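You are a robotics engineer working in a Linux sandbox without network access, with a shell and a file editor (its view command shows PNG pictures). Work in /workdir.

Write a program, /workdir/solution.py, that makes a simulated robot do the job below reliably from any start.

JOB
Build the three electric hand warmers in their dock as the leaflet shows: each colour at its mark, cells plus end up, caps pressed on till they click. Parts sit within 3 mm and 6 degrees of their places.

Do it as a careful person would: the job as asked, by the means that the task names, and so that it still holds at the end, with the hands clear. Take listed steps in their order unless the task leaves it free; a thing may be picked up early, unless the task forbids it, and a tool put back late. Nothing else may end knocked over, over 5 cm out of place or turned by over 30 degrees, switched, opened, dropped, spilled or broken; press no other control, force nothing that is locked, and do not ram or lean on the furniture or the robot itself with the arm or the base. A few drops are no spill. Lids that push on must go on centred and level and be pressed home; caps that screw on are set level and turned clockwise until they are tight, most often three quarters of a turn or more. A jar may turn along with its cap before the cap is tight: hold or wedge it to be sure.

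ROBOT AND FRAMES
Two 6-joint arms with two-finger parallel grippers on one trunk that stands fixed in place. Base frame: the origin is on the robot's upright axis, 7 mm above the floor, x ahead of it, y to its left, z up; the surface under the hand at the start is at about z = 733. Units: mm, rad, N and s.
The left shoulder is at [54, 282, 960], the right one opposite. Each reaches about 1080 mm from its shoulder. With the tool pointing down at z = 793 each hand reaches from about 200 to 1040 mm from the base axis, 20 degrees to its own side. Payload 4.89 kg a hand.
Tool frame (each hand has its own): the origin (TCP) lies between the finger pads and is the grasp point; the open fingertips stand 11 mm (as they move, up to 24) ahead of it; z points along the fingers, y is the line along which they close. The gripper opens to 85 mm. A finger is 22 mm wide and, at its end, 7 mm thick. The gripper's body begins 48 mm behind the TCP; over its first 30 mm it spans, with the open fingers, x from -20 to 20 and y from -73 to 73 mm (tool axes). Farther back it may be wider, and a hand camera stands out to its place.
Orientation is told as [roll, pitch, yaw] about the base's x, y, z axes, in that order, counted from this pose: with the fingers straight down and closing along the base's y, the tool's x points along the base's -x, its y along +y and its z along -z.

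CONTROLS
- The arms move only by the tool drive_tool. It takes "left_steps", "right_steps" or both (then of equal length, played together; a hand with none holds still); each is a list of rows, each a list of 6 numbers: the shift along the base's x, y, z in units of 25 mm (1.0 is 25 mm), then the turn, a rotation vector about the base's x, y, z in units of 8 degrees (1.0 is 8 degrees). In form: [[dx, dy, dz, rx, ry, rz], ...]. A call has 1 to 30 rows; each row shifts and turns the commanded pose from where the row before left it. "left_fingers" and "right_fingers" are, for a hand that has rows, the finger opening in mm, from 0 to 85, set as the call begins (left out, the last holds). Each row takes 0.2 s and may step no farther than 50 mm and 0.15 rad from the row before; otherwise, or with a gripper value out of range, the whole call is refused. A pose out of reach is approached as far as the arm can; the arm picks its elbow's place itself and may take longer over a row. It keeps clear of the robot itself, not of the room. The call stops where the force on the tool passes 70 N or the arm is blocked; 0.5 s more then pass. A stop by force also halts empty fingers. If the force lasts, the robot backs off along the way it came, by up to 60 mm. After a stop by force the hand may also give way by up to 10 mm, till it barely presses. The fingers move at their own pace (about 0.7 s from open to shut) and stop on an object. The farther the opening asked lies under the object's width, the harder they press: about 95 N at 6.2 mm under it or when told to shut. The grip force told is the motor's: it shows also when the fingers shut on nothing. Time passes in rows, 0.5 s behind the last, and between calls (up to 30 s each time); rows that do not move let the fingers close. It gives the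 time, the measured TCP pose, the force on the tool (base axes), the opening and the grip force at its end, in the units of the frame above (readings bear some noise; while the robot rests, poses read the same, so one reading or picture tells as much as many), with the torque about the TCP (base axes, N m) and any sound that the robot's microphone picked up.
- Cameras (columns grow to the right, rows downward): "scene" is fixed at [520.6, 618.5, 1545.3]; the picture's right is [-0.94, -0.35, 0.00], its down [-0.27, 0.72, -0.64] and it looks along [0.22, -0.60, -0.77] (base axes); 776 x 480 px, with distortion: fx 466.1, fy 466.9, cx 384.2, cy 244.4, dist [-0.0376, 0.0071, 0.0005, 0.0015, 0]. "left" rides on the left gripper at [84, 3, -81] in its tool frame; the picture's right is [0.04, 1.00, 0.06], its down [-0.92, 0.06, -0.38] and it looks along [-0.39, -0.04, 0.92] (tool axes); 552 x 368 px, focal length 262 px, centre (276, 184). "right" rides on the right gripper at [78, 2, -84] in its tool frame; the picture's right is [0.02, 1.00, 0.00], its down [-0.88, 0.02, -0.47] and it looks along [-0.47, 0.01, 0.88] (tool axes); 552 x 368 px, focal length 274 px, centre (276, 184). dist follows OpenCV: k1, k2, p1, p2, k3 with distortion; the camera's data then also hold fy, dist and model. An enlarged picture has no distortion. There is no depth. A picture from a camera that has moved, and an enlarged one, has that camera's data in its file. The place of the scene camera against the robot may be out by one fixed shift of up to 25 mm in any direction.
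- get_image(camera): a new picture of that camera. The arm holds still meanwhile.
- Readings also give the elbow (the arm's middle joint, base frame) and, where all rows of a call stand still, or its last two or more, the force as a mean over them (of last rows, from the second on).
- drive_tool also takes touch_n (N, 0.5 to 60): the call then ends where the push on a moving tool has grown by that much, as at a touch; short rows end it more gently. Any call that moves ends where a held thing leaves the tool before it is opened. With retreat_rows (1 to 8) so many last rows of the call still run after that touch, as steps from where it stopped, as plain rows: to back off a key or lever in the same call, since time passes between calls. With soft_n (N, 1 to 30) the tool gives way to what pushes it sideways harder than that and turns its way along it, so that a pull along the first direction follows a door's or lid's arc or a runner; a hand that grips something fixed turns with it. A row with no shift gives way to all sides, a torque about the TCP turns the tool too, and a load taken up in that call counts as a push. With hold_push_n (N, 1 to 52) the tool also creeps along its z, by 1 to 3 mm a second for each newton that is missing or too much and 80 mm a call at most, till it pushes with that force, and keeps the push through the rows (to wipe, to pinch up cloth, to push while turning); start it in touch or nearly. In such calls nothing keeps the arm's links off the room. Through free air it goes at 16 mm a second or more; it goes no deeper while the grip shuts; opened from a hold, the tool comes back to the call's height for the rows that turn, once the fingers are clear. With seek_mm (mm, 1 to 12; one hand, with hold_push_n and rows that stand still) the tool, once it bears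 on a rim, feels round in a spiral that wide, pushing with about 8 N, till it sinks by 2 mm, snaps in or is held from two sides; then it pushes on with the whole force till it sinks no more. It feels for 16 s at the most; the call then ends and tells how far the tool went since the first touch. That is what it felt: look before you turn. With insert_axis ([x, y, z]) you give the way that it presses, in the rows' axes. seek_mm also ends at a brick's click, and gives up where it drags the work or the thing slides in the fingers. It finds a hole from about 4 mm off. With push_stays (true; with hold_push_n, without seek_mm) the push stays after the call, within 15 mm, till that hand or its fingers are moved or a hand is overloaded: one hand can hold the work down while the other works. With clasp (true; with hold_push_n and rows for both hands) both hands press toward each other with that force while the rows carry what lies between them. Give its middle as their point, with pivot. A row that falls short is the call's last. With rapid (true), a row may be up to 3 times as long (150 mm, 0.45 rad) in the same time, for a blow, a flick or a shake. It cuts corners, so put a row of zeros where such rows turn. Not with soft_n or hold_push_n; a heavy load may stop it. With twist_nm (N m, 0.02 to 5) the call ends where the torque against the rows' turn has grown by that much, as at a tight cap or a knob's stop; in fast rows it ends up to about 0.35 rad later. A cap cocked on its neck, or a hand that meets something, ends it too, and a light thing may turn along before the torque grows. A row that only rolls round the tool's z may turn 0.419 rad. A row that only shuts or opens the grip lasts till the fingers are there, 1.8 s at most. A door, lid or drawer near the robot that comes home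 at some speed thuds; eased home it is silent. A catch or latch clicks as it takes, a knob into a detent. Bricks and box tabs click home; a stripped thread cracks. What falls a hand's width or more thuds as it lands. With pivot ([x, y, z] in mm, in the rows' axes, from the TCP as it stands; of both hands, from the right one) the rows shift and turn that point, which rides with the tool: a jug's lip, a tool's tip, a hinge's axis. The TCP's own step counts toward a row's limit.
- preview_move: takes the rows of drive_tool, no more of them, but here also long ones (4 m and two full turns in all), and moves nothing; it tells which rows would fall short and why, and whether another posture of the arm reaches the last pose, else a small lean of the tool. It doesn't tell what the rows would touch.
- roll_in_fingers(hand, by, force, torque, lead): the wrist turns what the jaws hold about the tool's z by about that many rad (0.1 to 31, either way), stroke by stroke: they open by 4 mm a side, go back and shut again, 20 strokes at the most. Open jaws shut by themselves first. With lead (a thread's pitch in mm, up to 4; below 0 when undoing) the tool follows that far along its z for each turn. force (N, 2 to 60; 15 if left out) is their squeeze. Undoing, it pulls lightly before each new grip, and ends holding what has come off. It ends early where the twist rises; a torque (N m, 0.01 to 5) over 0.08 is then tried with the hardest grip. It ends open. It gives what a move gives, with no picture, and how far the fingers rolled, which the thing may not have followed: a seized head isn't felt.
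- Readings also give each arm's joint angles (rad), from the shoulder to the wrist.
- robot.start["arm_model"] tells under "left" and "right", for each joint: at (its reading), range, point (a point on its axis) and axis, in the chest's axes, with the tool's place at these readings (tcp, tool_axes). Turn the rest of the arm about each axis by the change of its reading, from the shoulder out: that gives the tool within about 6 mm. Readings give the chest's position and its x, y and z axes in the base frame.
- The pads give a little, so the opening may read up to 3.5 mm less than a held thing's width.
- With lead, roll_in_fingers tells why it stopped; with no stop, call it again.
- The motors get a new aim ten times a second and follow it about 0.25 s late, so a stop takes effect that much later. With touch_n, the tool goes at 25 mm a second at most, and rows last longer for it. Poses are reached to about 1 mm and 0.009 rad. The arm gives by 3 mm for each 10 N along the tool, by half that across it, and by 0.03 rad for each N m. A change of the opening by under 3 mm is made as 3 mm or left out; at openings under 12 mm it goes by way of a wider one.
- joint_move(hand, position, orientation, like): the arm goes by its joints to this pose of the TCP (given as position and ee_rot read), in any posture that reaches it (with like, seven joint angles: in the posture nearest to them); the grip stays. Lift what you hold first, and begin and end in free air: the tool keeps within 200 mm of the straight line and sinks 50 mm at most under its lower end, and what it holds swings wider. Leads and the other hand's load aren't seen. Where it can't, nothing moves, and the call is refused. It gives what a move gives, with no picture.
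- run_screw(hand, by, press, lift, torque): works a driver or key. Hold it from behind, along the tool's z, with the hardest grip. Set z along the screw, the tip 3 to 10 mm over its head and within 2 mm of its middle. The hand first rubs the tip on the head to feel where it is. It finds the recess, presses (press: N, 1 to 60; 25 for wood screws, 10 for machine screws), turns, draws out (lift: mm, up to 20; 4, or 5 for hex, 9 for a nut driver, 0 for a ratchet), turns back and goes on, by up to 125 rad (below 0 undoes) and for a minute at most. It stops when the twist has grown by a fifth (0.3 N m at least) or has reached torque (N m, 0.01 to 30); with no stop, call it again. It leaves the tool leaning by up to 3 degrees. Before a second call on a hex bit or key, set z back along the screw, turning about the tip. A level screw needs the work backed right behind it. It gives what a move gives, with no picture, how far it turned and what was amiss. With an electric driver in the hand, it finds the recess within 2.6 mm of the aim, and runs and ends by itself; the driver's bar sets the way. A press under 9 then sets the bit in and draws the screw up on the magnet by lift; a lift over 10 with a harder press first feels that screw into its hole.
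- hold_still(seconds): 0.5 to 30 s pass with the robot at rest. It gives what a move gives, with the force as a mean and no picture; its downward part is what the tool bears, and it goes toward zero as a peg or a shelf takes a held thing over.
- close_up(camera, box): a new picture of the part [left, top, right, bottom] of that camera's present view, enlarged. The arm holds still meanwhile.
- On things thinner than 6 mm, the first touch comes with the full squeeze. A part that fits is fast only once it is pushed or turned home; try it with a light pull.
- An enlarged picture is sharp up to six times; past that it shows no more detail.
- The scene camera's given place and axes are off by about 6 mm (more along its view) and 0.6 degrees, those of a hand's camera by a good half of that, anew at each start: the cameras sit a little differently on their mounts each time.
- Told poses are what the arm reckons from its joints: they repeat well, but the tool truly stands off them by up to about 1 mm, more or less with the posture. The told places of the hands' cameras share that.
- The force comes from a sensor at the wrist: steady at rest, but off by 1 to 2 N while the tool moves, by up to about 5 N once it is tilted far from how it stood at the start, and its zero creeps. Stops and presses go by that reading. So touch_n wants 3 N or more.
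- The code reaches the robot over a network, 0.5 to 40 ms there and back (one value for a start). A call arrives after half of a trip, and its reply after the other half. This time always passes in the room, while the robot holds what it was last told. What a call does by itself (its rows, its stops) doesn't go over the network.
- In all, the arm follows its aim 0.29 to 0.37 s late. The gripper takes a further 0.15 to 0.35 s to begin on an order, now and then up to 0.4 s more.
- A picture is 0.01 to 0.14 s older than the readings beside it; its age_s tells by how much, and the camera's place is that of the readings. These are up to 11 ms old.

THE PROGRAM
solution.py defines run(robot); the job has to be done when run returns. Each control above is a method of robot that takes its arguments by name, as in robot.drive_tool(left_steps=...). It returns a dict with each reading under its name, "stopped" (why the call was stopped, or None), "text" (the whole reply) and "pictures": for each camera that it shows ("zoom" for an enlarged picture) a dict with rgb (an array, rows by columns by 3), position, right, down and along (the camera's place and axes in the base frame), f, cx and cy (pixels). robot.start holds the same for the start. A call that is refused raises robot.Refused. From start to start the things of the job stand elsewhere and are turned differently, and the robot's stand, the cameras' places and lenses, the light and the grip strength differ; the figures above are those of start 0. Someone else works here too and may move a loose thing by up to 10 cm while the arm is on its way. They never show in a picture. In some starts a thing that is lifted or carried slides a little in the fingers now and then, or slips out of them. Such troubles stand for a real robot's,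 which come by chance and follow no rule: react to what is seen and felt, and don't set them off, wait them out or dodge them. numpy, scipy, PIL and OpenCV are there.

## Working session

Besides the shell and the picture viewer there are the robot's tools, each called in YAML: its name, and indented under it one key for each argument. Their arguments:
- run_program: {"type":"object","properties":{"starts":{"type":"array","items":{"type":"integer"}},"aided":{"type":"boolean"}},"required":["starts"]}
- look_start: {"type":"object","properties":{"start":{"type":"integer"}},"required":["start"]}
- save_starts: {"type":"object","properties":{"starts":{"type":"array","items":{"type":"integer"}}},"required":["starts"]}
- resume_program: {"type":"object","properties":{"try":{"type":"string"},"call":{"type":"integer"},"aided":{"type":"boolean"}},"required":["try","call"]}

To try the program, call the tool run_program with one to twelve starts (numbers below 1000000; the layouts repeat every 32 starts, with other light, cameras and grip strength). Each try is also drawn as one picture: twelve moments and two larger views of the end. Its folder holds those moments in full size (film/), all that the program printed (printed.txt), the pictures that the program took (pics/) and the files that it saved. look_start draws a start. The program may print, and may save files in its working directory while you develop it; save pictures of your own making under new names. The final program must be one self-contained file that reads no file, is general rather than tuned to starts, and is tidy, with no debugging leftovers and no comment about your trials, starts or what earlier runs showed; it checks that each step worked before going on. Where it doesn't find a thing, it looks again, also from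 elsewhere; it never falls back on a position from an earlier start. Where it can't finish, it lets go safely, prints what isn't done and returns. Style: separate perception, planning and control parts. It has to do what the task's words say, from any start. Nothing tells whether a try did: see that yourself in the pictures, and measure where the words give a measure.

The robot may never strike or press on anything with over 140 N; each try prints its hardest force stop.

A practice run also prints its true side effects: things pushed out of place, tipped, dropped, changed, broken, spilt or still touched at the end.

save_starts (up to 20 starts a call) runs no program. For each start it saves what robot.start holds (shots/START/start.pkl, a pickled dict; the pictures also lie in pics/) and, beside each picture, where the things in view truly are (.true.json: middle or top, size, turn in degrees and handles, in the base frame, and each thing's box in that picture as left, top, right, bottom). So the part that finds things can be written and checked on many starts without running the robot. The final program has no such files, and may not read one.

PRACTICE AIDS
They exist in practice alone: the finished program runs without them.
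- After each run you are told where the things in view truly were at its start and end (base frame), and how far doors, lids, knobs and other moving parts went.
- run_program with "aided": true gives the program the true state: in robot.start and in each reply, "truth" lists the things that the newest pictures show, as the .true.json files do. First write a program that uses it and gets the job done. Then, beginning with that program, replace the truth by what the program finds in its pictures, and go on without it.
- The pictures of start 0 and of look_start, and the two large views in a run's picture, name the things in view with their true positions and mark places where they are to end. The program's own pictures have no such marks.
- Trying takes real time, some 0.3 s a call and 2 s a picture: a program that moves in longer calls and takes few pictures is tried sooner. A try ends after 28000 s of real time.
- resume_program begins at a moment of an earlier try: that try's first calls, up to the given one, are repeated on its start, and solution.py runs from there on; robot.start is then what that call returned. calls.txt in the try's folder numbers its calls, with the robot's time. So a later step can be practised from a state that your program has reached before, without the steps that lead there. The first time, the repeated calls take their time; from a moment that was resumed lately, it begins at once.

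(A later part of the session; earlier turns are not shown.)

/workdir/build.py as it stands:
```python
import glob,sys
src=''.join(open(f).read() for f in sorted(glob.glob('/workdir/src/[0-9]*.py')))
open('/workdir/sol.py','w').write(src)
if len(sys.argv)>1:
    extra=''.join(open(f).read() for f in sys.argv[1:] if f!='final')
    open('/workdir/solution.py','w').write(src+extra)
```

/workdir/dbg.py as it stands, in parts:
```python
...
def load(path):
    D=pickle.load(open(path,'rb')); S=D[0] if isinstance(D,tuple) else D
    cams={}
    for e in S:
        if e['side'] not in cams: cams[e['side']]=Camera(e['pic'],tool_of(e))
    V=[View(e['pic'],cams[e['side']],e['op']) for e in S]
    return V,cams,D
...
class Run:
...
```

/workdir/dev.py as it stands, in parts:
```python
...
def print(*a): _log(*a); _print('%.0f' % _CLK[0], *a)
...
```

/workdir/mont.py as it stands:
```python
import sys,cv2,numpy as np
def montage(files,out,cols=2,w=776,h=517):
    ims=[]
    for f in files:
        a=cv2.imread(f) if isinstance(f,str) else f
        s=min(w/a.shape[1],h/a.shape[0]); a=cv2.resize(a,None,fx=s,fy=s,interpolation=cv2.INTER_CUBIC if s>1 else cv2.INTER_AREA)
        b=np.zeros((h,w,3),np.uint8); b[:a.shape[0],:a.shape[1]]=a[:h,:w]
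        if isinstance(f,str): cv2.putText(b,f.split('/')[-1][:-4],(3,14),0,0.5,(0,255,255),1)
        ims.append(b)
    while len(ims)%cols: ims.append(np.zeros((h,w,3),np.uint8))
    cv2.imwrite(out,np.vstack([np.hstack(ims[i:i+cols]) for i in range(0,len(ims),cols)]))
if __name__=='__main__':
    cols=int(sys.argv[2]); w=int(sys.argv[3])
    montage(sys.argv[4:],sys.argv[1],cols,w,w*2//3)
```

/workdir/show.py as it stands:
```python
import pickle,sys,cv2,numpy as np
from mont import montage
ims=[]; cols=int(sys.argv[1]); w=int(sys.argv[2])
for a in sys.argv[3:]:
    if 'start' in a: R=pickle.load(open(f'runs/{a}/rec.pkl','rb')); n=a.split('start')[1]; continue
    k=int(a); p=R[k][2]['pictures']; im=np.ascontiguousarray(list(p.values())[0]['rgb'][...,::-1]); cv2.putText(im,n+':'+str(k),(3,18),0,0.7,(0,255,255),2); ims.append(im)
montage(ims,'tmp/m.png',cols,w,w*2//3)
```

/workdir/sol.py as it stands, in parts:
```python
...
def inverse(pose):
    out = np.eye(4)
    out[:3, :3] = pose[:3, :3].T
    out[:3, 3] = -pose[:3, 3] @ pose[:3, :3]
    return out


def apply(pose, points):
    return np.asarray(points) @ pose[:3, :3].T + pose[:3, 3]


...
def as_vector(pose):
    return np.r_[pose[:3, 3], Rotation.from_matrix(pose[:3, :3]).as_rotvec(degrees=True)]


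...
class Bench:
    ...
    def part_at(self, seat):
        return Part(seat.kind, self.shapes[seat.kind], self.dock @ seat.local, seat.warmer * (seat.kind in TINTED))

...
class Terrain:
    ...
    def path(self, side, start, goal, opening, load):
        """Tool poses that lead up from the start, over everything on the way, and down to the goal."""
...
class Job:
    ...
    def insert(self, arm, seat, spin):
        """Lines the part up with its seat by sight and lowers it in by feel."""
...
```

run_program:
  starts: [1,2,3,4,5,6,7,9]

```text
start 1: the program ran to its end; ended at 927 s after 683 calls; force stops 0; side effects: none; picture: runs/011_start1/film.png
truly, at the start (base frame, mm): pink heater core middle [701.0, 298.0, 785.0], turned 109.0 degrees; pink metal shell middle [818.0, 397.0, 775.0], turned 95.0 degrees; rechargeable cell middle [928.0, -283.0, 786.0], turned -110.0 degrees; rechargeable cell middle [949.0, -317.0, 786.0], turned 88.0 degrees; contact bridge middle [736.0, -360.0, 754.0], turned 83.0 degrees; teal heater core middle [882.0, 408.0, 785.0], turned 44.0 degrees; teal metal shell middle [724.0, 213.0, 777.0], turned 27.0 degrees; rechargeable cell middle [1006.0, -378.0, 786.0], turned 144.0 degrees; rechargeable cell middle [897.0, -231.0, 786.0], turned 22.0 degrees; contact bridge middle [674.0, -372.0, 754.0], turned 72.0 degrees; purple heater core middle [766.0, 315.0, 785.0], turned -99.0 degrees; purple metal shell middle [883.0, 219.0, 775.0], turned 65.0 degrees; rechargeable cell middle [900.0, -308.0, 786.0], turned 69.0 degrees; rechargeable cell middle [903.0, -386.0, 786.0], turned 129.0 degrees; contact bridge middle [717.0, -435.0, 754.0], turned 169.0 degrees; pink warmer cap middle [590.0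, 386.0, 764.0], turned 62.0 degrees
truly, at the end (base frame, mm): pink heater core middle [818.0, 87.0, 794.0], turned 110.0 degrees; pink metal shell middle [819.0, 87.0, 798.0], turned -70.0 degrees; teal heater core middle [848.0, 4.0, 794.0], turned -70.0 degrees; teal metal shell middle [848.0, 4.0, 798.0], turned -70.0 degrees; contact bridge middle [848.0, 4.0, 842.0], turned -71.0 degrees; purple heater core middle [877.0, -78.0, 794.0], turned 110.0 degrees; purple metal shell middle [877.0, -78.0, 798.0], turned -70.0 degrees; rechargeable cell middle [844.0, 15.0, 809.0], turned -176.0 degrees; pink warmer cap middle [818.0, 87.0, 838.0], turned -71.0 degrees; teal warmer cap middle [848.0, 4.0, 838.0], turned -71.0 degrees; purple warmer cap middle [877.0, -78.0, 838.0], turned -70.0 degrees; glue stick middle [573.0, -328.0, 795.0], turned 162.0 degrees
120 Setback: the pink core slipped out of the fingers.
631 Setback: the teal cap slipped out of the fingers.
746 Setback: no cap is to be found where it can be taken.
927 All three warmers are built.
calls 684 pics 294

start 2: the program ran to its end; ended at 816 s after 594 calls; force stops 0; side effects: none; picture: runs/011_start2/film.png
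truly, at the start (base frame, mm): pink heater core middle [892.0, 402.0, 776.0], turned 151.0 degrees; pink metal shell middle [810.0, 282.0, 763.0], turned -146.0 degrees; rechargeable cell middle [959.0, -153.0, 774.0], turned -64.0 degrees; rechargeable cell middle [957.0, -251.0, 774.0], turned -37.0 degrees; contact bridge middle [731.0, -319.0, 742.0], turned 113.0 degrees; teal heater core middle [702.0, 410.0, 773.0], turned 55.0 degrees; teal metal shell middle [853.0, 448.0, 763.0], turned 143.0 degrees; rechargeable cell middle [1061.0, -294.0, 768.0], turned 1.0 degrees; rechargeable cell middle [888.0, -168.0, 774.0], turned -10.0 degrees; contact bridge middle [829.0, -330.0, 748.0], turned -42.0 degrees; purple heater core middle [792.0, 385.0, 773.0], turned 40.0 degrees; purple metal shell middle [890.0, 293.0, 763.0], turned 127.0 degrees; rechargeable cell middle [905.0, -244.0, 774.0], turned -60.0 degrees; rechargeable cell middle [903.0, -344.0, 774.0], turned 180.0 degrees; contact bridge middle [779.0, -216.0, 748.0], turned 107.0 degrees; pink warmer cap middle [766.0, 444.0, 760.0], turned 58.0 degrees
truly, at the end (base frame, mm): pink heater core middle [887.0, 133.0, 782.0], turned -109.0 degrees; pink metal shell middle [887.0, 134.0, 786.0], turned -109.0 degrees; rechargeable cell middle [883.0, 123.0, 797.0], turned -6.0 degrees; teal heater core middle [856.0, 51.0, 782.0], turned 70.0 degrees; teal metal shell middle [856.0, 51.0, 786.0], turned -110.0 degrees; rechargeable cell middle [891.0, 145.0, 797.0], turned -116.0 degrees; purple heater core middle [826.0, -32.0, 782.0], turned 70.0 degrees; purple metal shell middle [827.0, -32.0, 786.0], turned 70.0 degrees; pink warmer cap middle [887.0, 133.0, 826.0], turned 70.0 degrees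; teal warmer cap middle [856.0, 51.0, 826.0], turned 70.0 degrees; purple warmer cap middle [826.0, -32.0, 826.0], turned 70.0 degrees
348 Setback: the cell slipped out of the fingers.
500 Setback: the cell does not sit in the fingers as it should.
816 All three warmers are built.
calls 595 pics 252

start 3: the program ran to its end; ended at 733 s after 541 calls; force stops 0; side effects: none; picture: runs/011_start3/film.png
truly, at the start (base frame, mm): pink heater core middle [716.0, 365.0, 782.0], turned 168.0 degrees; pink metal shell middle [893.0, 229.0, 772.0], turned -6.0 degrees; rechargeable cell middle [976.0, -161.0, 783.0], turned 71.0 degrees; rechargeable cell middle [1025.0, -251.0, 783.0], turned -147.0 degrees; contact bridge middle [716.0, -352.0, 751.0], turned -134.0 degrees; teal heater core middle [848.0, 323.0, 782.0], turned 147.0 degrees; teal metal shell middle [800.0, 212.0, 772.0], turned -114.0 degrees; rechargeable cell middle [1103.0, -391.0, 777.0], turned 168.0 degrees; rechargeable cell middle [930.0, -227.0, 783.0], turned -56.0 degrees; contact bridge middle [777.0, -398.0, 751.0], turned -143.0 degrees; purple heater core middle [860.0, 404.0, 782.0], turned -101.0 degrees; purple metal shell middle [768.0, 306.0, 772.0], turned 72.0 degrees; rechargeable cell middle [956.0, -274.0, 783.0], turned -91.0 degrees; rechargeable cell middle [1004.0, -281.0, 783.0], turned 64.0 degrees; contact bridge middle [738.0, -281.0, 751.0], turned -56.0 degrees; pink warmer cap middle [588.0, 314.0, 761.0], turned -177.0 degrees
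truly, at the end (base frame, mm): pink heater core middle [807.0, 60.0, 791.0], turned 144.0 degrees; pink metal shell middle [807.0, 60.0, 795.0], turned -36.0 degrees; teal heater core middle [878.0, 9.0, 791.0], turned 144.0 degrees; teal metal shell middle [879.0, 9.0, 795.0], turned 144.0 degrees; purple heater core middle [950.0, -43.0, 791.0], turned 144.0 degrees; purple metal shell middle [950.0, -43.0, 795.0], turned -35.0 degrees; pink warmer cap middle [807.0, 60.0, 836.0], turned 144.0 degrees; teal warmer cap middle [878.0, 9.0, 836.0], turned 144.0 degrees; purple warmer cap middle [950.0, -43.0, 836.0], turned 145.0 degrees; glue stick middle [603.0, -234.0, 792.0], turned 123.0 degrees
515 Setback: the cap of the teal warmer is not in its place.
667 The cap of the teal warmer is pressed fully down, but no click was heard.
727 The cap of the purple warmer is pressed fully down, but no click was heard.
733 All three warmers are built.
calls 542 pics 200

start 4: the program ran to its end; ended at 683 s after 482 calls; force stops 0; side effects: none; picture: runs/011_start4/film.png
truly, at the start (base frame, mm): pink heater core middle [854.0, 391.0, 775.0], turned -16.0 degrees; pink metal shell middle [820.0, 291.0, 764.0], turned -139.0 degrees; rechargeable cell middle [964.0, -186.0, 775.0], turned -24.0 degrees; rechargeable cell middle [1021.0, -190.0, 775.0], turned -63.0 degrees; contact bridge middle [842.0, -219.0, 749.0], turned -44.0 degrees; teal heater core middle [805.0, 358.0, 775.0], turned -9.0 degrees; teal metal shell middle [751.0, 412.0, 764.0], turned -48.0 degrees; rechargeable cell middle [1024.0, -227.0, 775.0], turned -6.0 degrees; rechargeable cell middle [881.0, -160.0, 775.0], turned 96.0 degrees; contact bridge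 middle [792.0, -249.0, 743.0], turned -61.0 degrees; purple heater core middle [852.0, 467.0, 775.0], turned -94.0 degrees; purple metal shell middle [893.0, 333.0, 764.0], turned -126.0 degrees; rechargeable cell middle [955.0, -220.0, 775.0], turned -7.0 degrees; rechargeable cell middle [945.0, -250.0, 775.0], turned 101.0 degrees; contact bridge middle [732.0, -158.0, 743.0], turned 43.0 degrees; pink warmer cap middle [666.0, 436.0, 759.0], turned -4.0 degrees
truly, at the end (base frame, mm): pink heater core middle [773.0, 121.0, 783.0], turned -18.0 degrees; pink metal shell middle [773.0, 120.0, 787.0], turned 162.0 degrees; rechargeable cell middle [845.0, 97.0, 797.0], turned -46.0 degrees; teal heater core middle [855.0, 93.0, 783.0], turned -18.0 degrees; teal metal shell middle [855.0, 93.0, 787.0], turned -18.0 degrees; rechargeable cell middle [866.0, 90.0, 797.0], turned -79.0 degrees; rechargeable cell middle [784.0, 117.0, 797.0], turned 119.0 degrees; purple heater core middle [938.0, 66.0, 783.0], turned 162.0 degrees; purple metal shell middle [938.0, 66.0, 787.0], turned 162.0 degrees; rechargeable cell middle [928.0, 70.0, 797.0], turned -29.0 degrees; rechargeable cell middle [762.0, 124.0, 797.0], turned 30.0 degrees; contact bridge middle [855.0, 93.0, 830.0], turned -19.0 degrees; pink warmer cap middle [773.0, 121.0, 827.0], turned -18.0 degrees; teal warmer cap middle [855.0, 93.0, 827.0], turned 162.0 degrees; purple warmer cap middle [938.0, 66.0, 827.0], turned 162.0 degrees; mug middle [649.0, -350.0, 783.0], turned 50.0 degrees
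358 Setback: no cell is to be found where it can be taken.
683 All three warmers are built.
calls 483 pics 195

start 5: the program ran to its end; ended at 648 s after 479 calls; force stops 0; side effects: none; picture: runs/011_start5/film.png
truly, at the start (base frame, mm): pink heater core middle [734.0, 346.0, 779.0], turned 28.0 degrees; pink metal shell middle [916.0, 207.0, 769.0], turned -8.0 degrees; rechargeable cell middle [938.0, -258.0, 780.0], turned 106.0 degrees; rechargeable cell middle [958.0, -281.0, 780.0], turned 13.0 degrees; contact bridge middle [781.0, -308.0, 756.0], turned 119.0 degrees; teal heater core middle [812.0, 191.0, 779.0], turned 103.0 degrees; teal metal shell middle [846.0, 340.0, 769.0], turned -130.0 degrees; rechargeable cell middle [1005.0, -361.0, 774.0], turned -125.0 degrees; rechargeable cell middle [817.0, -205.0, 780.0], turned 168.0 degrees; contact bridge middle [827.0, -401.0, 756.0], turned 166.0 degrees; purple heater core middle [911.0, 361.0, 779.0], turned 161.0 degrees; purple metal shell middle [846.0, 273.0, 769.0], turned -114.0 degrees; rechargeable cell middle [912.0, -282.0, 780.0], turned -149.0 degrees; rechargeable cell middle [906.0, -379.0, 780.0], turned -41.0 degrees; contact bridge middle [735.0, -384.0, 750.0], turned -116.0 degrees; pink warmer cap middle [727.0, 189.0, 765.0], turned 11.0 degrees
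truly, at the end (base frame, mm): pink heater core middle [854.0, 76.0, 787.0], turned -95.0 degrees; pink metal shell middle [854.0, 76.0, 791.0], turned -95.0 degrees; rechargeable cell middle [848.0, 5.0, 801.0], turned -170.0 degrees; rechargeable cell middle [853.0, 66.0, 801.0], turned 87.0 degrees; contact bridge middle [840.0, -86.0, 831.0], turned 85.0 degrees; teal heater core middle [847.0, -5.0, 787.0], turned 85.0 degrees; teal metal shell middle [846.0, -4.0, 791.0], turned -95.0 degrees; rechargeable cell middle [856.0, 86.0, 801.0], turned -39.0 degrees; rechargeable cell middle [846.0, -15.0, 801.0], turned -179.0 degrees; contact bridge middle [847.0, -5.0, 831.0], turned 85.0 degrees; purple heater core middle [840.0, -86.0, 787.0], turned 85.0 degrees; purple metal shell middle [841.0, -85.0, 791.0], turned -95.0 degrees; rechargeable cell middle [840.0, -95.0, 801.0], turned -22.0 degrees; contact bridge middle [735.0, -384.0, 750.0], turned -116.0 degrees; pink warmer cap middle [727.0, 189.0, 765.0], turned 11.0 degrees; teal warmer cap middle [637.0, 272.0, 759.0], turned 17.0 degrees
424 Setback: the bridge is no longer where it was.
529 Setback: no bridge is to be found where it can be taken.
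643 Setback: the fingers did not get the bridge.
648 Not done: bridge of the pink warmer, cap of the pink warmer, cap of the teal warmer, cap of the purple warmer.
calls 480 pics 220

start 6: the program ran to its end; ended at 725 s after 516 calls; force stops 0; side effects: none; picture: runs/011_start6/film.png
truly, at the start (base frame, mm): pink heater core middle [912.0, 291.0, 768.0], turned 22.0 degrees; pink metal shell middle [849.0, 152.0, 759.0], turned 52.0 degrees; rechargeable cell middle [903.0, -305.0, 768.0], turned 23.0 degrees; rechargeable cell middle [904.0, -395.0, 768.0], turned -92.0 degrees; contact bridge middle [739.0, -273.0, 745.0], turned 78.0 degrees; teal heater core middle [947.0, 226.0, 768.0], turned -143.0 degrees; teal metal shell middle [773.0, 143.0, 761.0], turned -127.0 degrees; rechargeable cell middle [840.0, -506.0, 763.0], turned -30.0 degrees; rechargeable cell middle [812.0, -284.0, 768.0], turned -123.0 degrees; contact bridge middle [606.0, -255.0, 739.0], turned -4.0 degrees; purple heater core middle [938.0, 157.0, 768.0], turned -60.0 degrees; purple metal shell middle [872.0, 229.0, 759.0], turned -138.0 degrees; rechargeable cell middle [845.0, -316.0, 768.0], turned 177.0 degrees; rechargeable cell middle [829.0, -405.0, 768.0], turned 63.0 degrees; contact bridge middle [749.0, -367.0, 745.0], turned -156.0 degrees; pink warmer cap middle [804.0, 272.0, 754.0], turned -13.0 degrees
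truly, at the end (base frame, mm): pink heater core middle [785.0, -20.0, 775.0], turned -43.0 degrees; pink metal shell middle [785.0, -20.0, 779.0], turned -43.0 degrees; teal heater core middle [843.0, -73.0, 775.0], turned 137.0 degrees; teal metal shell middle [843.0, -73.0, 779.0], turned 137.0 degrees; purple heater core middle [900.0, -127.0, 775.0], turned -43.0 degrees; purple metal shell middle [900.0, -127.0, 779.0], turned 137.0 degrees; contact bridge middle [873.0, -58.0, 761.0], turned 145.0 degrees; pink warmer cap middle [785.0, -20.0, 815.0], turned -43.0 degrees; teal warmer cap middle [843.0, -73.0, 815.0], turned 137.0 degrees; purple warmer cap middle [900.0, -127.0, 815.0], turned 137.0 degrees
577 Setback: the cap of the purple warmer is not in its place.
725 All three warmers are built.
calls 517 pics 191

start 7: the program ran to its end; ended at 794 s after 564 calls; force stops 0; side effects: none; picture: runs/011_start7/film.png
truly, at the start (base frame, mm): pink heater core middle [934.0, 140.0, 784.0], turned -45.0 degrees; pink metal shell middle [876.0, 290.0, 775.0], turned 136.0 degrees; rechargeable cell middle [873.0, -331.0, 784.0], turned -160.0 degrees; rechargeable cell middle [885.0, -406.0, 784.0], turned 149.0 degrees; contact bridge middle [687.0, -418.0, 761.0], turned 51.0 degrees; teal heater core middle [872.0, 144.0, 784.0], turned -7.0 degrees; teal metal shell middle [802.0, 194.0, 775.0], turned -103.0 degrees; rechargeable cell middle [907.0, -482.0, 779.0], turned 80.0 degrees; rechargeable cell middle [810.0, -316.0, 784.0], turned 170.0 degrees; contact bridge middle [730.0, -288.0, 761.0], turned -20.0 degrees; purple heater core middle [943.0, 240.0, 784.0], turned -10.0 degrees; purple metal shell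 middle [868.0, 199.0, 775.0], turned 10.0 degrees; rechargeable cell middle [794.0, -384.0, 784.0], turned 121.0 degrees; rechargeable cell middle [779.0, -451.0, 784.0], turned -95.0 degrees; contact bridge middle [635.0, -235.0, 755.0], turned -18.0 degrees; pink warmer cap middle [790.0, 328.0, 770.0], turned 89.0 degrees
truly, at the end (base frame, mm): pink heater core middle [892.0, -29.0, 791.0], turned -137.0 degrees; pink metal shell middle [892.0, -30.0, 795.0], turned 43.0 degrees; teal heater core middle [834.0, -82.0, 791.0], turned 44.0 degrees; teal metal shell middle [834.0, -82.0, 795.0], turned -137.0 degrees; rechargeable cell middle [884.0, -36.0, 805.0], turned -156.0 degrees; contact bridge middle [834.0, -83.0, 834.0], turned 44.0 degrees; purple heater core middle [777.0, -136.0, 791.0], turned 43.0 degrees; purple metal shell middle [777.0, -136.0, 795.0], turned 43.0 degrees; rechargeable cell middle [784.0, -129.0, 805.0], turned 138.0 degrees; contact bridge middle [777.0, -136.0, 834.0], turned 43.0 degrees; pink warmer cap middle [892.0, -29.0, 831.0], turned 43.0 degrees; teal warmer cap middle [834.0, -82.0, 831.0], turned -136.0 degrees; purple warmer cap middle [777.0, -136.0, 831.0], turned -137.0 degrees; glue stick middle [499.0, -400.0, 797.0], turned 148.0 degrees; mug middle [603.0, 422.0, 796.0], turned 44.0 degrees
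255 Setback: the pink shell is no longer where it was.
794 All three warmers are built.
calls 565 pics 230

start 9: the program ran to its end; ended at 741 s after 555 calls; force stops 0; side effects: none; picture: runs/011_start9/film.png
truly, at the start (base frame, mm): pink heater core middle [850.0, 55.0, 771.0], turned 23.0 degrees; pink metal shell middle [909.0, 28.0, 761.0], turned -13.0 degrees; rechargeable cell middle [818.0, -461.0, 772.0], turned -100.0 degrees; rechargeable cell middle [826.0, -532.0, 772.0], turned -25.0 degrees; contact bridge middle [629.0, -481.0, 747.0], turned 165.0 degrees; teal heater core middle [920.0, 82.0, 771.0], turned -15.0 degrees; teal metal shell middle [910.0, 193.0, 761.0], turned 67.0 degrees; rechargeable cell middle [849.0, -557.0, 766.0], turned 121.0 degrees; rechargeable cell middle [778.0, -441.0, 772.0], turned -113.0 degrees; contact bridge middle [501.0, -441.0, 741.0], turned 77.0 degrees; purple heater core middle [965.0, 155.0, 771.0], turned -159.0 degrees; purple metal shell middle [841.0, 125.0, 761.0], turned 49.0 degrees; rechargeable cell middle [742.0, -472.0, 772.0], turned 87.0 degrees; rechargeable cell middle [731.0, -542.0, 772.0], turned -15.0 degrees; contact bridge middle [582.0, -385.0, 741.0], turned -69.0 degrees; pink warmer cap middle [625.0, 214.0, 751.0], turned -136.0 degrees
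truly, at the end (base frame, mm): pink heater core middle [872.0, -141.0, 779.0], turned 24.0 degrees; pink metal shell middle [872.0, -141.0, 783.0], turned 24.0 degrees; rechargeable cell middle [786.0, -180.0, 793.0], turned -86.0 degrees; rechargeable cell middle [550.0, -173.0, 766.0], turned -126.0 degrees; contact bridge middle [629.0, -481.0, 747.0], turned 165.0 degrees; teal heater core middle [795.0, -176.0, 779.0], turned 25.0 degrees; teal metal shell middle [795.0, -176.0, 783.0], turned 25.0 degrees; rechargeable cell middle [885.0, -531.0, 743.0], turned 125.0 degrees; rechargeable cell middle [709.0, -215.0, 793.0], turned -91.0 degrees; contact bridge middle [501.0, -441.0, 741.0], turned 77.0 degrees; purple heater core middle [719.0, -211.0, 779.0], turned -155.0 degrees; purple metal shell middle [719.0, -210.0, 783.0], turned 24.0 degrees; rechargeable cell middle [805.0, -171.0, 793.0], turned 129.0 degrees; rechargeable cell middle [862.0, -145.0, 793.0], turned 11.0 degrees; contact bridge middle [582.0, -385.0, 741.0], turned -69.0 degrees; pink warmer cap middle [625.0, 214.0, 751.0], turned -136.0 degrees
349 Setback: the cell slipped out of the fingers.
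508 Setback: the cell slipped out of the fingers.
664 Setback: the place for the cell of the purple warmer does not look as it should.
735 Setback: the dock is not to be seen.
742 Not done: cell of the pink warmer, cell of the purple warmer, bridge of the pink warmer, bridge of the teal warmer, bridge of the purple warmer, cap of the pink warmer, cap of the teal warmer, cap of the purple warmer.
calls 556 pics 259
```

```bash
cd /workdir; ./lg 011_start6 440 578 150 | grep -v "fit.* cell"; grep -A9 'stock' runs/011_start6/log.txt | tail -10 | cut -c1-150
```

```text
 447.9 fit #327 cap m0.95 d [-0.4 0.2 0.3] [ 0.8 0.8 -0.8]
 457.0 fit #332 cap m0.89 d [ 0.2 0.3 -0.1] [ 0.1 0.1 -0.1]
 457.0 fit #332 cap m0.88 d [-0. 0.4 0.1] [ 0.3 0.3 -0.1]
 457.0 seat #333 [ 0.9 -0.1 -0. ] 0.85
 460.8 #335 l [785. -20.4 830.2] F [ 0. -0.1 0.8] op 27.6 23.1 ["row 10 touch
 463.5 fit #338 cap m0.96 d [ 0.3 -0.1 2.1] [0.6 0.7 0. ]
 474.4 #342 r [784.3 -20.7 857.2] F [-0.6 0.1 1.6] op 12.0 0.1 ["row 4 touch
 482.9 #349 r [784.8 -19.5 855.3] F [-5.2 -1.4 42.1] op 12.5 0.7 ['heard: snap']
 484.5 pressed, proud 1.3
 484.5 fit #351 cap m0.84 d [-0.2 0.5 1.4] [-0.3 0.6 0.3]
 484.5 MOVE #351 ('teal capU m0.85 [695. 212.6 747.2] y-2 t0', 'right', 'cost 1.5 w 27.7 tilt 8', 'cap of the teal warmer') cpu 0.2
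 487.0 fit #353 cap m0.91 d [0.2 0.2 0.4] [-0.1 1.3 -0.2]
 496.7 fit #358 cap m0.82 d [-0.2 0.2 1.1] [-0.2 -0.2 -0. ]
 496.7 fit #358 cap m0.81 d [-0.8 0.7 1.7] [-0.4 -0.4 0. ]
 496.7 seat #359 [0.1 0. 1.5] 0.75
 500.4 #361 r [841.3 -73.6 833.9] F [-0.3 0.8 1.1] op 27.6 23.0 ["row 10 touch
 503.0 fit #364 cap m0.83 d [0.5 1.1 2.8] [ 0.2 0.8 -0.4]
 508.2 #367 r [842.3 -73.8 857.3] F [0.6 0.4 1.8] op 11.5 0.1 ["row 4 touch
 517.9 #375 r [843. -73.6 855.4] F [-7.3 -2.4 47.3] op 12.0 1.5 ['heard: snap']
 519.7 pressed, proud 1.4
 519.7 fit #377 cap m0.71 d [0.2 0.5 1.8] [-0.4 0.8 0.4]
 519.7 MOVE #377 ('purple capU m0.89 [851.6 338.3 757.2] y40 t0', 'left', 'cost 4.4 w 27.7 tilt 24', 'cap of the purple warmer') cpu 0.1
 527.5 fit #380 cap m0.85 d [-0.4 -0. 0.3] [-0.8 1.4 0. ]
 538.4 fit #385 cap m0.85 d [-0.2 -0.2 0.3] [ 0. -0.2 -0.1]
 538.4 fit #385 cap m0.85 d [-0.2 -0.1 0.4] [-0. -0.2 -0. ]
 538.4 seat #386 [ 0.4 -0.4 -0. ] 0.83
 541.5 #388 l [ 894.3 -121.9 850.7] F [ 1.3 1. -0.9] op 27.6 22.6 ["row 7 touch
 542.9 fit #390 cap m0.67 d [ 0.2 0.1 -1. ] [ 0.1 -0.2 -0.4]
 542.9 fit #390 cap m0.77 d [0. 0.4 0.5] [ 2.7 2.8 -0.2]
 542.9 seat #391 [ 0.7 -0.2 0.1] 0.76
 546.3 #393 l [ 894. -121.7 847.8] F [ 1.6 0.1 -1.2] op 27.6 22.6 ["row 9 touch
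 549.3 fit #396 cap m0.00 d [0.7 0.4 6.6] [0.2 0.2 0. ]
 549.3 fit #396 cap m0.00 d [0.3 0.7 0.2] [0.9 0.6 0.2]
 549.3 fit #396 cap m0.60 d [ 0.5 0.5 -2.1] [-0.2 0.6 0.4]
 561.0 #400 r [ 903.7 -126.1 868.9] F [-0.2 1. 2.6] op 11.5 0.5 ["row 3 touch
 572.0 #409 r [ 905.2 -123.1 865.5] F [-1. 6.6 47.5] op 12.5 3.5 []
 573.2 #410 r [ 905.3 -122.8 865.5] F [-2.4 6. 52.6] op 12.5 3.7 []
 574.4 #411 r [ 905.3 -122.9 865.4] F [-2. 8. 58.9] op 12.7 4.1 []
 575.4 #412 r [ 905.3 -122.6 865.4] F [-3.8 5.3 60.8] op 12.5 3.9 []
 577.2 pressed, proud 10.9
 577.2 fit #414 cap m0.00 d [0.2 0.1 0.9] [0.8 0.1 0.3]
 577.2 fit #414 cap m0.37 d [-0.2 -0.1 -0.2] [-0.5 0.2 -0. ]
 577.2 fit #414 cap m0.42 d [-0. -0.2 -2.3] [ 0.7 0.4 -0.1]
 577.2 fit #414 cap m0.02 d [-0.2 -0.3 -1.2] [-0.1 0.5 0.4]
 577.2 Setback: the cap of the purple warmer is not in its place.
 650.4 stock #472 1 of 1 zooms 3 cpu 1.6 
   purple capU m0.73 [ 897.7 -126.4  823.9] y-56 t8 
   obst []
 650.4 MOVE #472 ('purple capU m0.73 [ 897.7 -126.4  823.9] y-56 t8', 'right', 'cost 11.9 w 47.4 tilt 8', array([634. ,  44. , 731.8])) cpu 0.9
 654.9    fit #474 cap m0.91 d [0.5 0.8 0.3] [-0.6  0.4  0. ]
 664.6    fit #479 cap m0.87 d [-0.   0.2 -0.2] [ 0.2  0.3 -0.1]
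 664.6    fit #479 cap m0.86 d [ 0.1  0.2 -0.3] [ 0.2  0.9 -0.1]
 667.1    #481 r [631.8  43.7 773.4] F [0.  1.5 0.8] op 47.5 21.3 ["stopped in row 3 (right hand): the force on the tool changed by as much as was ask
 677.7 MOVE #487 ('purple capU m0.88 [634.2  43.2 747.8] y-90 t0', 'right', 'cost 1.7 w 27.7 tilt 8', 'cap of the purple warmer') cpu 0.2
 686.0    fit #490 cap m0.86 d [-1.  -0.1  0.6] [-0.6  0.   0.1]
```

```bash
cd /workdir && ./lg 011_start6 360 440 150; ./lg 011_start6 686 730 150;  python3 show.py 3 480 011_start6 333 359 386 391 396 414
```

```text
 362.5 fit #272 cell m0.88 d [0.7 0.9 0.4] [ 0.3 -0.3 0.2]
 372.2 fit #277 cell m0.84 d [0.1 0.5 0.2] [ 0.1 0.4 -0. ]
 372.2 fit #277 cell m0.91 d [-0.3 0.8 0.7] [ 0.1 0.3 -0. ]
 372.2 seat #278 [0.1 0.7 1.3] 0.91
 379.0 fit #283 cell m0.92 d [0.1 0.7 1.5] [-0.7 -0.5 -0. ]
 379.0 MOVE #283 ('bridgeU m0.90 [ 605.4 -256.2 740.1] y-4 t2', 'left', 'cost 3.0 w 21.9 tilt 0', 'bridge of the pink warmer') cpu 0.2
 388.5 fit #286 bridge m0.99 d [ 0.1 0.6 -0.2] [1.1 0.6 0.1]
 397.0 fit #291 bridge m0.92 d [-0.1 0.1 -1. ] [-0.1 -0.3 0. ]
 397.0 fit #291 bridge m0.92 d [-0.3 0.3 -0.7] [-0.4 -0.5 0. ]
 397.0 seat #292 [ 0.8 -0.3 -0. ] 0.86
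 402.8 fit #297 bridge m0.96 d [ 0.8 -0. 2. ] [-0.5 0.3 -0. ]
 402.8 MOVE #297 ('bridgeU m0.74 [ 747.3 -367.9 747.2] y23 t0', 'right', 'cost 3.3 w 41.7 tilt 8', 'bridge of the purple warmer') cpu 0.2
 410.5 fit #300 bridge m0.99 d [ 1.6 1.6 -0.7] [ 0.4 0.1 -0.4]
 419.1 fit #305 bridge m0.95 d [ 0.1 0.2 -1.2] [-0.1 -0. 0. ]
 419.1 fit #305 bridge m0.97 d [ 0.5 0.7 -1.8] [-0.7 0.5 0.1]
 419.1 seat #306 [-1. 0.3 1.6] 0.80
 424.4 fit #311 bridge m0.95 d [-1.1 0.5 1.4] [-0.7 0.3 0. ]
 424.4 MOVE #311 ('bridgeU m0.74 [ 739.9 -273.9 745. ] y77 t0', 'right', 'cost 3.5 w 41.7 tilt 0', 'bridge of the teal warmer') cpu 0.1
 427.2 fit #313 bridge m0.98 d [-0.9 1.1 0.4] [0.4 0.1 0.4]
 434.5 fit #318 bridge m0.93 d [-0.1 0. 0. ] [ 0. 0.1 -0.1]
 434.5 fit #318 bridge m0.94 d [-0.2 -0.2 0.4] [-0.1 0.2 -0.1]
 434.5 seat #319 [-0.2 0.3 1. ] 0.74
 439.9 fit #324 bridge m0.94 d [0.1 0.3 1.9] [-0.6 0.4 0.3]
 439.9 MOVE #324 ('pink capU m0.82 [804.1 271.8 752.8] y167 t0', 'left', 'cost 1.3 w 27.7 tilt 0', 'cap of the pink warmer') cpu 0.3
 686.0 fit #490 cap m0.86 d [-1. -0.1 0.6] [-0.6 0. 0.1]
 696.3 fit #495 cap m0.80 d [0.3 0.3 0.9] [ 0. -0.1 -0.2]
 696.3 fit #495 cap m0.72 d [0. 0.6 1.5] [-1. -1.2 -0.2]
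 696.3 seat #496 [ 0.5 -0.2 1.2] 0.85
 699.8 #498 r [ 898.5 -126.6 835. ] F [-0.3 0.4 1.4] op 27.6 23.0 ["row 9 touch
 702.5 fit #501 cap m0.92 d [-0. 0.3 2.5] [0.6 0.4 0.1]
 707.7 #504 r [ 903.3 -125.8 858.4] F [-0.1 0.4 1.1] op 11.5 0.0 ["row 4 touch
 717.4 #512 r [ 904.3 -125.5 856.4] F [-5.3 0.1 44.3] op 12.0 1.0 ['heard: snap']
 719.0 pressed, proud 1.9
 719.0 fit #514 cap m0.88 d [-0.1 0.6 1.5] [-0.6 0.7 0.4]
 724.7 All three warmers are built.
```

View /workdir/tmp/m.png

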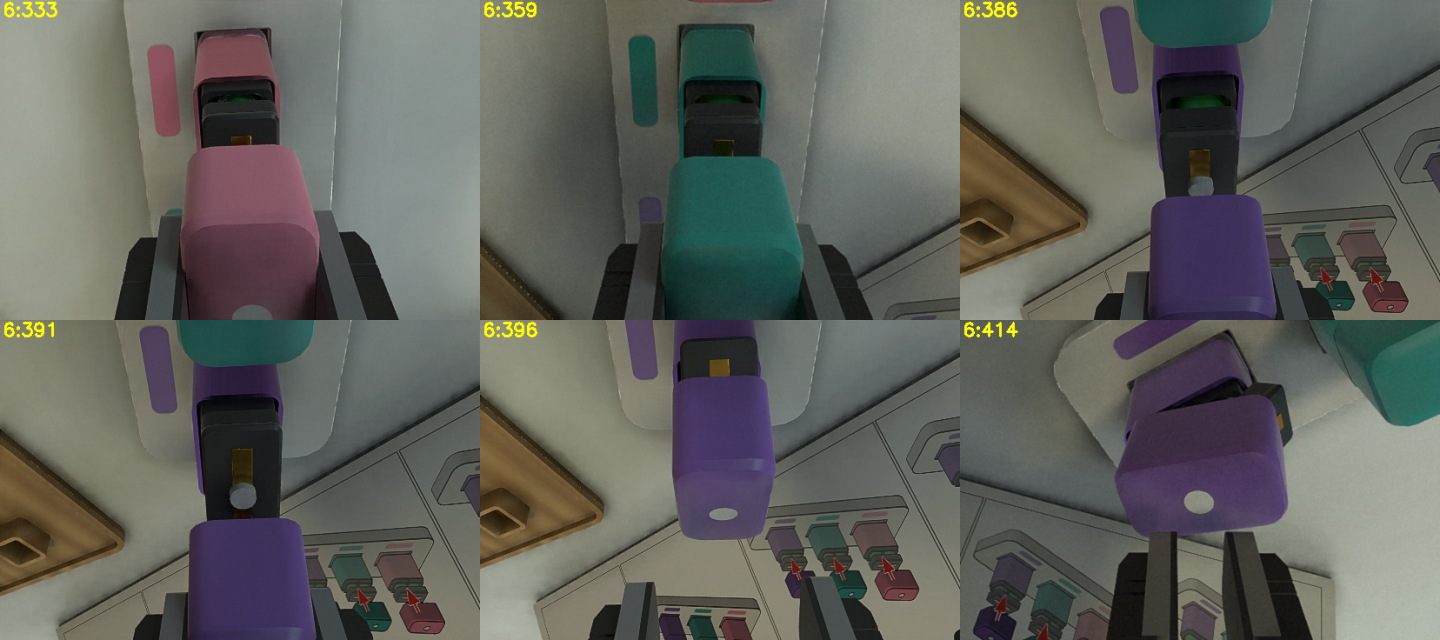

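```bash
cd /workdir && cat truthlib.py; ls shots/6 shots/6/pics; cat > tmp/t14.py <<'E'
import sys; sys.path.insert(0,'/workdir')
from dbg import *
import json,glob
for f in glob.glob('shots/6/pics/*.true.json'):
    d=json.load(open(f)); d=d if isinstance(d,list) else d.get('things',d)
    print(f,[(t['name'],t.get('middle'),t.get('turn')) for t in d if 'cap' in t['name'] or 'dock' in t['name']])
r=Run('011_start6'); b=r.bench
for k,a in r.arms.items(): print(k,as_vector(inverse(a.camera.told_mount)@a.camera.mount), (a.camera.mount-a.camera.told_mount)[:3,3])
print(r.scale,[b.part_at(s).middle for s in b.seats[:3]])
M=r.tool[388]@inverse(r.tool[383]); print(apply(M,[851.2,338.3,757.5]), as_vector(M)[3:])
print(r.tool[383],r.tool[387][:3,3],r.tool[388])
E
python3 tmp/t14.py; grep -A19 stock runs/011_start6/log.txt | head -20
```

```text
import json,glob
def truth(s):
    out={}
    for f in glob.glob(f'/workdir/shots/{s}/pics/*.true.json'):
        for t in json.load(open(f))['things']:
            out[(t['name'],tuple(t['centre']))]=t
    return sorted(out.values(),key=lambda t:(t['name'].split()[-1],t['name']))
shots/6:
pics
start.pkl

shots/6/pics:
000_left.json
000_left.png
000_left.true.json
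000_right.json
000_right.png
000_right.true.json
000_scene.json
000_scene.png
000_scene.true.json
shots/6/pics/000_scene.true.json [('pink warmer cap', None, None)]
shots/6/pics/000_right.true.json [('pink warmer cap', None, None)]
shots/6/pics/000_left.true.json [('pink warmer cap', None, None)]
left [-0.71 -2.92  0.83  0.03  0.15 -0.01] [ 2.31 -0.64  1.99]
right [-0.97  1.45 -1.91 -0.2   0.28  0.46] [-0.66 -0.94 -2.32]
0.9234720160272396 [array([784.4 , -20.32, 774.14]), array([841.92, -73.73, 774.14]), array([ 899.45, -127.14,  774.14])]
[ 900.52 -127.7   830.42] [  0.04  -1.69 -83.05]
[[ -0.7   -0.65   0.29 845.1 ]
 [ -0.6    0.76   0.25 333.2 ]
 [ -0.38  -0.    -0.92 778.  ]
 [  0.     0.     0.     1.  ]] [ 894.8 -122.6  873. ] [[  -0.67    0.67    0.3   894.3 ]
 [   0.61    0.74   -0.28 -121.9 ]
 [  -0.41   -0.     -0.91  850.7 ]
 [   0.      0.      0.      1.  ]]
 110.5 stock #118 18 of 18 zooms 48 cpu 5.5 
   purple coreU m0.89 [937.7 157.  767.4] y119 t0
   teal coreU m0.87 [946.9 225.8 768.1] y37 t0
   pink coreU m0.85 [911.6 290.4 768.1] y21 t0
   teal shellU m0.98 [773.1 142.4 760.8] y52 t4
   purple shellU m0.96 [872.4 228.8 759. ] y41 t0
   pink shellU m0.94 [849.1 151.7 758.7] y52 t0
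   cellU m0.84 [ 902.5 -395.2  768.9] y45 t0
   cellU m0.83 [ 843.9 -316.2  769.7] y51 t0
   cellU m0.79 [ 811.7 -284.7  769.4] y23 t0
   cellU m0.76 [ 828.  -405.3  767.3] y49 t0
   cellU m0.71 [ 902.5 -305.2  768.9] y49 t0
   cellU m0.70 [ 839.  -506.4  762.4] y49 t0
   bridgeU m0.90 [ 605.4 -256.2  740.1] y-4 t2
   bridgeU m0.74 [ 747.3 -367.9  747.2] y23 t0
   bridgeU m0.74 [ 739.9 -273.9  745. ] y77 t0
   purple capU m0.89 [851.6 338.3 757.2] y40 t0
   teal capU m0.85 [695.  212.6 747.2] y-2 t0
   pink capU m0.82 [804.1 271.8 752.8] y167 t0 
   obst []
```

```bash
cd /workdir && ls runs/011_start9/film; python3 -c "
import cv2
from mont import montage
montage([f'shots/{s}/pics/000_scene.png' for s in (1,3,5,6,9,10)],'tmp/m.png',3,500,310)"
```

```text
00_0s.png
01_22s.png
02_48s.png
03_107s.png
04_145s.png
05_179s.png
06_228s.png
07_291s.png
08_361s.png
09_501s.png
10_621s.png
11_741s.png
```

View /workdir/tmp/m.png

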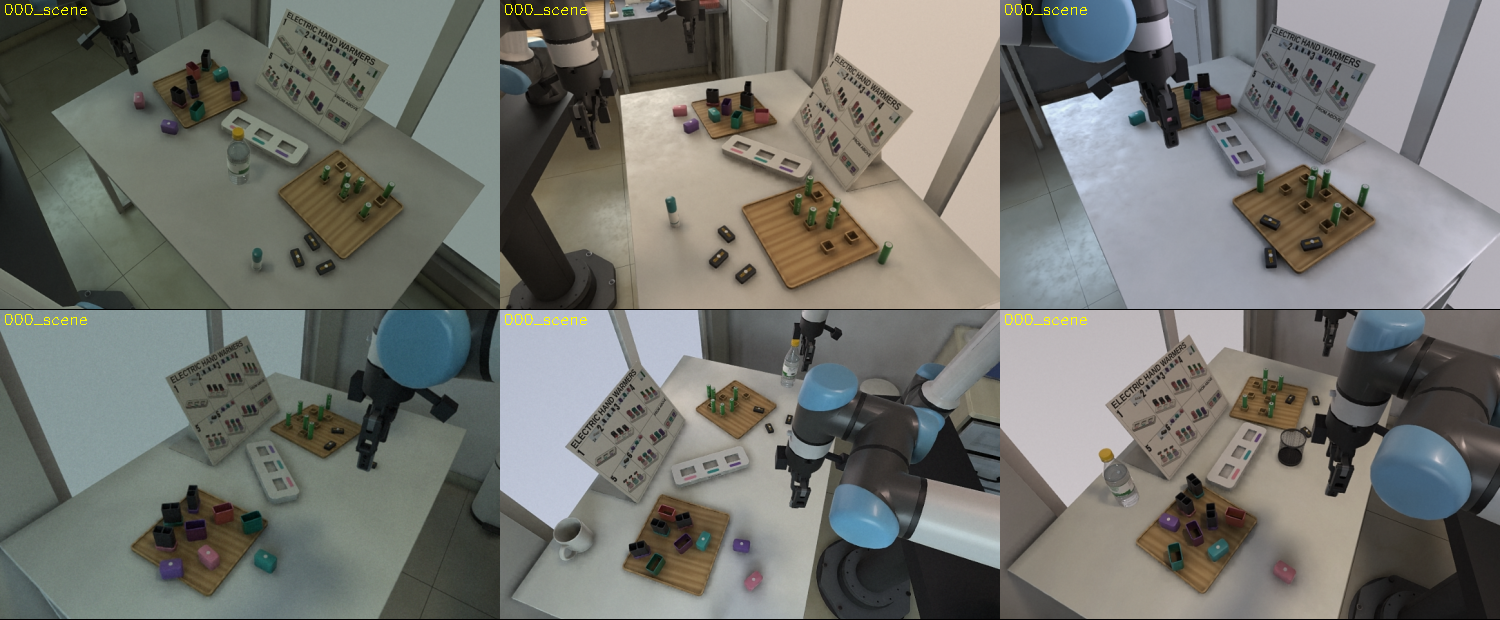

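```bash
cd /workdir && (./lg 011_start9 505 740 170; echo; ./lg 011_start5 415 650 170; grep -A7 'stock' runs/011_start5/log.txt | tail -17 | grep -E '^   (bridge|obst)'; echo;  grep -E '^   (cell|obst)|stock' runs/011_start4/log.txt; ./lg 011_start4 340 470 | grep MOVE; echo; ./lg 011_start7 245 256;  grep -E '^   [a-z]* shell' runs/011_start7/log.txt;  echo;  ./lg 011_start2 440 501) | cut -c1-190
```

```text
 507.7 #384 r [ 760.2 -320.3 874.1] F [ 0.4 1.2 -0.1] op 13.2 0.0 ['row 14 (right hand): the held thing left the tool; the commanded pose is now the measured one']
 507.7 Setback: the cell slipped out of the fingers.
 567.1 dock [ 792.1 -176.3 764. ] -155.5 s=0.9714
 567.1 cands 29 trays 2 sockets 6 cpu 9.5
 621.0 stock #476 7 of 8 zooms 26 cpu 2.6 
 621.0 MOVE #476 ('cellB m0.62 [ 822.9 -301.6 741.5] y141 t88', 'right', 'cost 24.5 w 17.9 tilt 90', array([507.7, -42.3, 742.5])) cpu 3.7
 628.8 fit #478 cell m0.99 d [-0.5 -0.6 1.3] [ 1.4 -1.1 -0.3]
 639.0 fit #483 cell m0.93 d [ 0.3 0.1 -0.8] [-0.3 0.2 0.2]
 639.0 fit #483 cell m0.94 d [-0.2 -0.3 0.7] [-1.8 1.8 0.2]
 641.5 #485 r [541.3 -8.4 767.4] F [0.1 0.9 0.5] op 17.6 18.6 ["row 3 touch
 647.6 MOVE #490 ('cellB m0.92 [532.8 -23.8 743.5] y135 t88', 'right', 'cost 9.6 w 17.9 tilt 50', 'cell of the purple warmer') cpu 4.0
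 654.9 fit #492 cell m0.87 d [ 0. -0.2 0.1] [ 0.3 -0.2 0. ]
 664.0 fit #497 cell m0.90 d [ 0.1 -0.2 -0.2] [-0. 0.1 -0. ]
 664.0 fit #497 cell m0.89 d [ 0.8 0.1 -0.2] [-0.6 1.7 -0. ]
 664.0 seat #498 False 0.33
 664.0 Setback: the place for the cell of the purple warmer does not look as it should.
 673.5 #501 r [ 550.5 -153.6 801.5] F [-0.1 0.8 -0.9] op 18.0 17.2 ["row 10 touch
 735.3 Setback: the dock is not to be seen.

 424.1 fit #311 bridge m0.00 d [3.2 0.7 0.1] [ 0.1 -0.3 -0.7]
 424.1 Setback: the bridge is no longer where it was.
 485.1 cands 49 trays 2 sockets 6 cpu 9.9
 529.3 stock #391 4 of 4 zooms 17 cpu 2.5 
 529.3 MOVE #391 None cpu 1.0
 529.3 Setback: no bridge is to be found where it can be taken.
 591.0 cands 47 trays 2 sockets 6 cpu 10.5
 631.0 stock #471 4 of 4 zooms 17 cpu 2.6 
 631.0 MOVE #471 ('bridgeB m0.58 [ 732.3 -382.1 755.3] y-115 t91', 'right', 'cost 28.7 w 43.0 tilt 90', array([ 595.1, -220. , 754.1])) cpu 1.1
 637.5 fit #473 bridge m0.66 d [ 2.3 -1.8 0.4] [-0. 0. -0.1]
 642.9 Setback: the fingers did not get the bridge.
 647.6 Not done: bridge of the pink warmer, cap of the pink warmer, cap of the teal warmer, cap of the purple warmer.
   bridgeB m0.55 [1131.9 -634.3  754.1] y129 t91
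   obst [([729, -382], 55, 90)]
   bridgeB m0.58 [ 732.3 -382.1  755.3] y-115 t91
   obst []

 120.4 stock #115 18 of 18 zooms 41 cpu 4.8 
   cellU m0.95 [1023.  -226.4  774.8] y118 t0
   cellU m0.92 [ 964.  -185.6  774.4] y58 t0
   cellU m0.92 [ 944.3 -249.5  774.4] y39 t0
   cellU m0.90 [ 955.2 -219.6  774.8] y33 t0
   cellU m0.90 [ 880.9 -159.7  774.6] y49 t0
   cellU m0.80 [1020.2 -190.1  774.8] y58 t0
   obst [([612, -367], 265, 411), ([638, 654], 65, 92), ([950, 725], 265, 15)]
 466.1 stock #348 7 of 7 zooms 23 cpu 2.5 
   cellU m0.79 [1020.6 -190.1  774.5] y-1 t0
   obst [([608, -368], 165, 405), ([641, 654], 65, 87), ([962, 725], 265, 29)]
 358.4 MOVE #260 None cpu 0.9
 466.1 MOVE #348 ('cellU m0.79 [1020.6 -190.1 774.5] y-1 t0', 'right', 'cost 8.7 w 18.5 tilt 24', array([ 602., -132., 735.])) cpu 0.9

 246.9 fit #190 core m0.95 d [-0.4 0.3 1.1] [-0.1 0.3 0.2]
 246.9 MOVE #190 ('pink shellU m0.84 [875.9 290.2 773.3] y135 t1', 'left', 'cost 2.4 w 47.4 tilt 16', 'shell of the pink warmer') cpu 0.3
 255.2 fit #193 shell m0.06 d [0.7 1. 0.3] [-0. 0. -0.1]
 255.2 Setback: the pink shell is no longer where it was.
   teal shellU m0.90 [802.3 194.5 774.5] y76 t0
   purple shellU m0.87 [868.5 198.7 774.8] y9 t0
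   pink shellU m0.84 [875.9 290.2 773.3] y135 t1
   teal shellU m0.96 [802.5 194.4 774.4] y76 t0
   purple shellU m0.91 [868.4 198.6 774.5] y9 t0
   pink shellU m0.91 [823.2 259.1 774.2] y136 t0

 451.3 stock #352 7 of 7 zooms 26 cpu 2.8 
 451.3 MOVE #352 ('cellB m0.81 [ 950.8 -129.4 749.9] y-81 t90', 'right', 'cost 24.8 w 18.8 tilt 90', array([697.3, 103.3, 743.2])) cpu 3.2
 462.7 fit #354 cell m0.91 d [ 0.1 -0.1 -0. ] [0.2 0.3 0.1]
 471.9 fit #359 cell m0.92 d [ 0.2 -0.1 -0.1] [-0.1 0. 0. ]
 471.9 fit #359 cell m0.92 d [ 0.5 0.2 -0.5] [ 0.1 -0.1 0. ]
 479.8 MOVE #366 ('cellB m0.87 [671.2 84.3 743.3] y-44 t90', 'left', 'cost 10.4 w 18.8 tilt 50', 'cell of the pink warmer') cpu 3.2
 491.2 fit #369 cell m0.95 d [-0.6 -0.5 0. ] [-0.2 -0.1 -0.1]
 499.8 fit #374 cell m0.12 d [-0.4 0. 0.1] [-0.1 0.2 -0. ]
 499.8 fit #374 cell m0.05 d [-0.3 -0.5 0.1] [-1. 0.1 -0. ]
 499.8 Setback: the cell does not sit in the fingers as it should.
```

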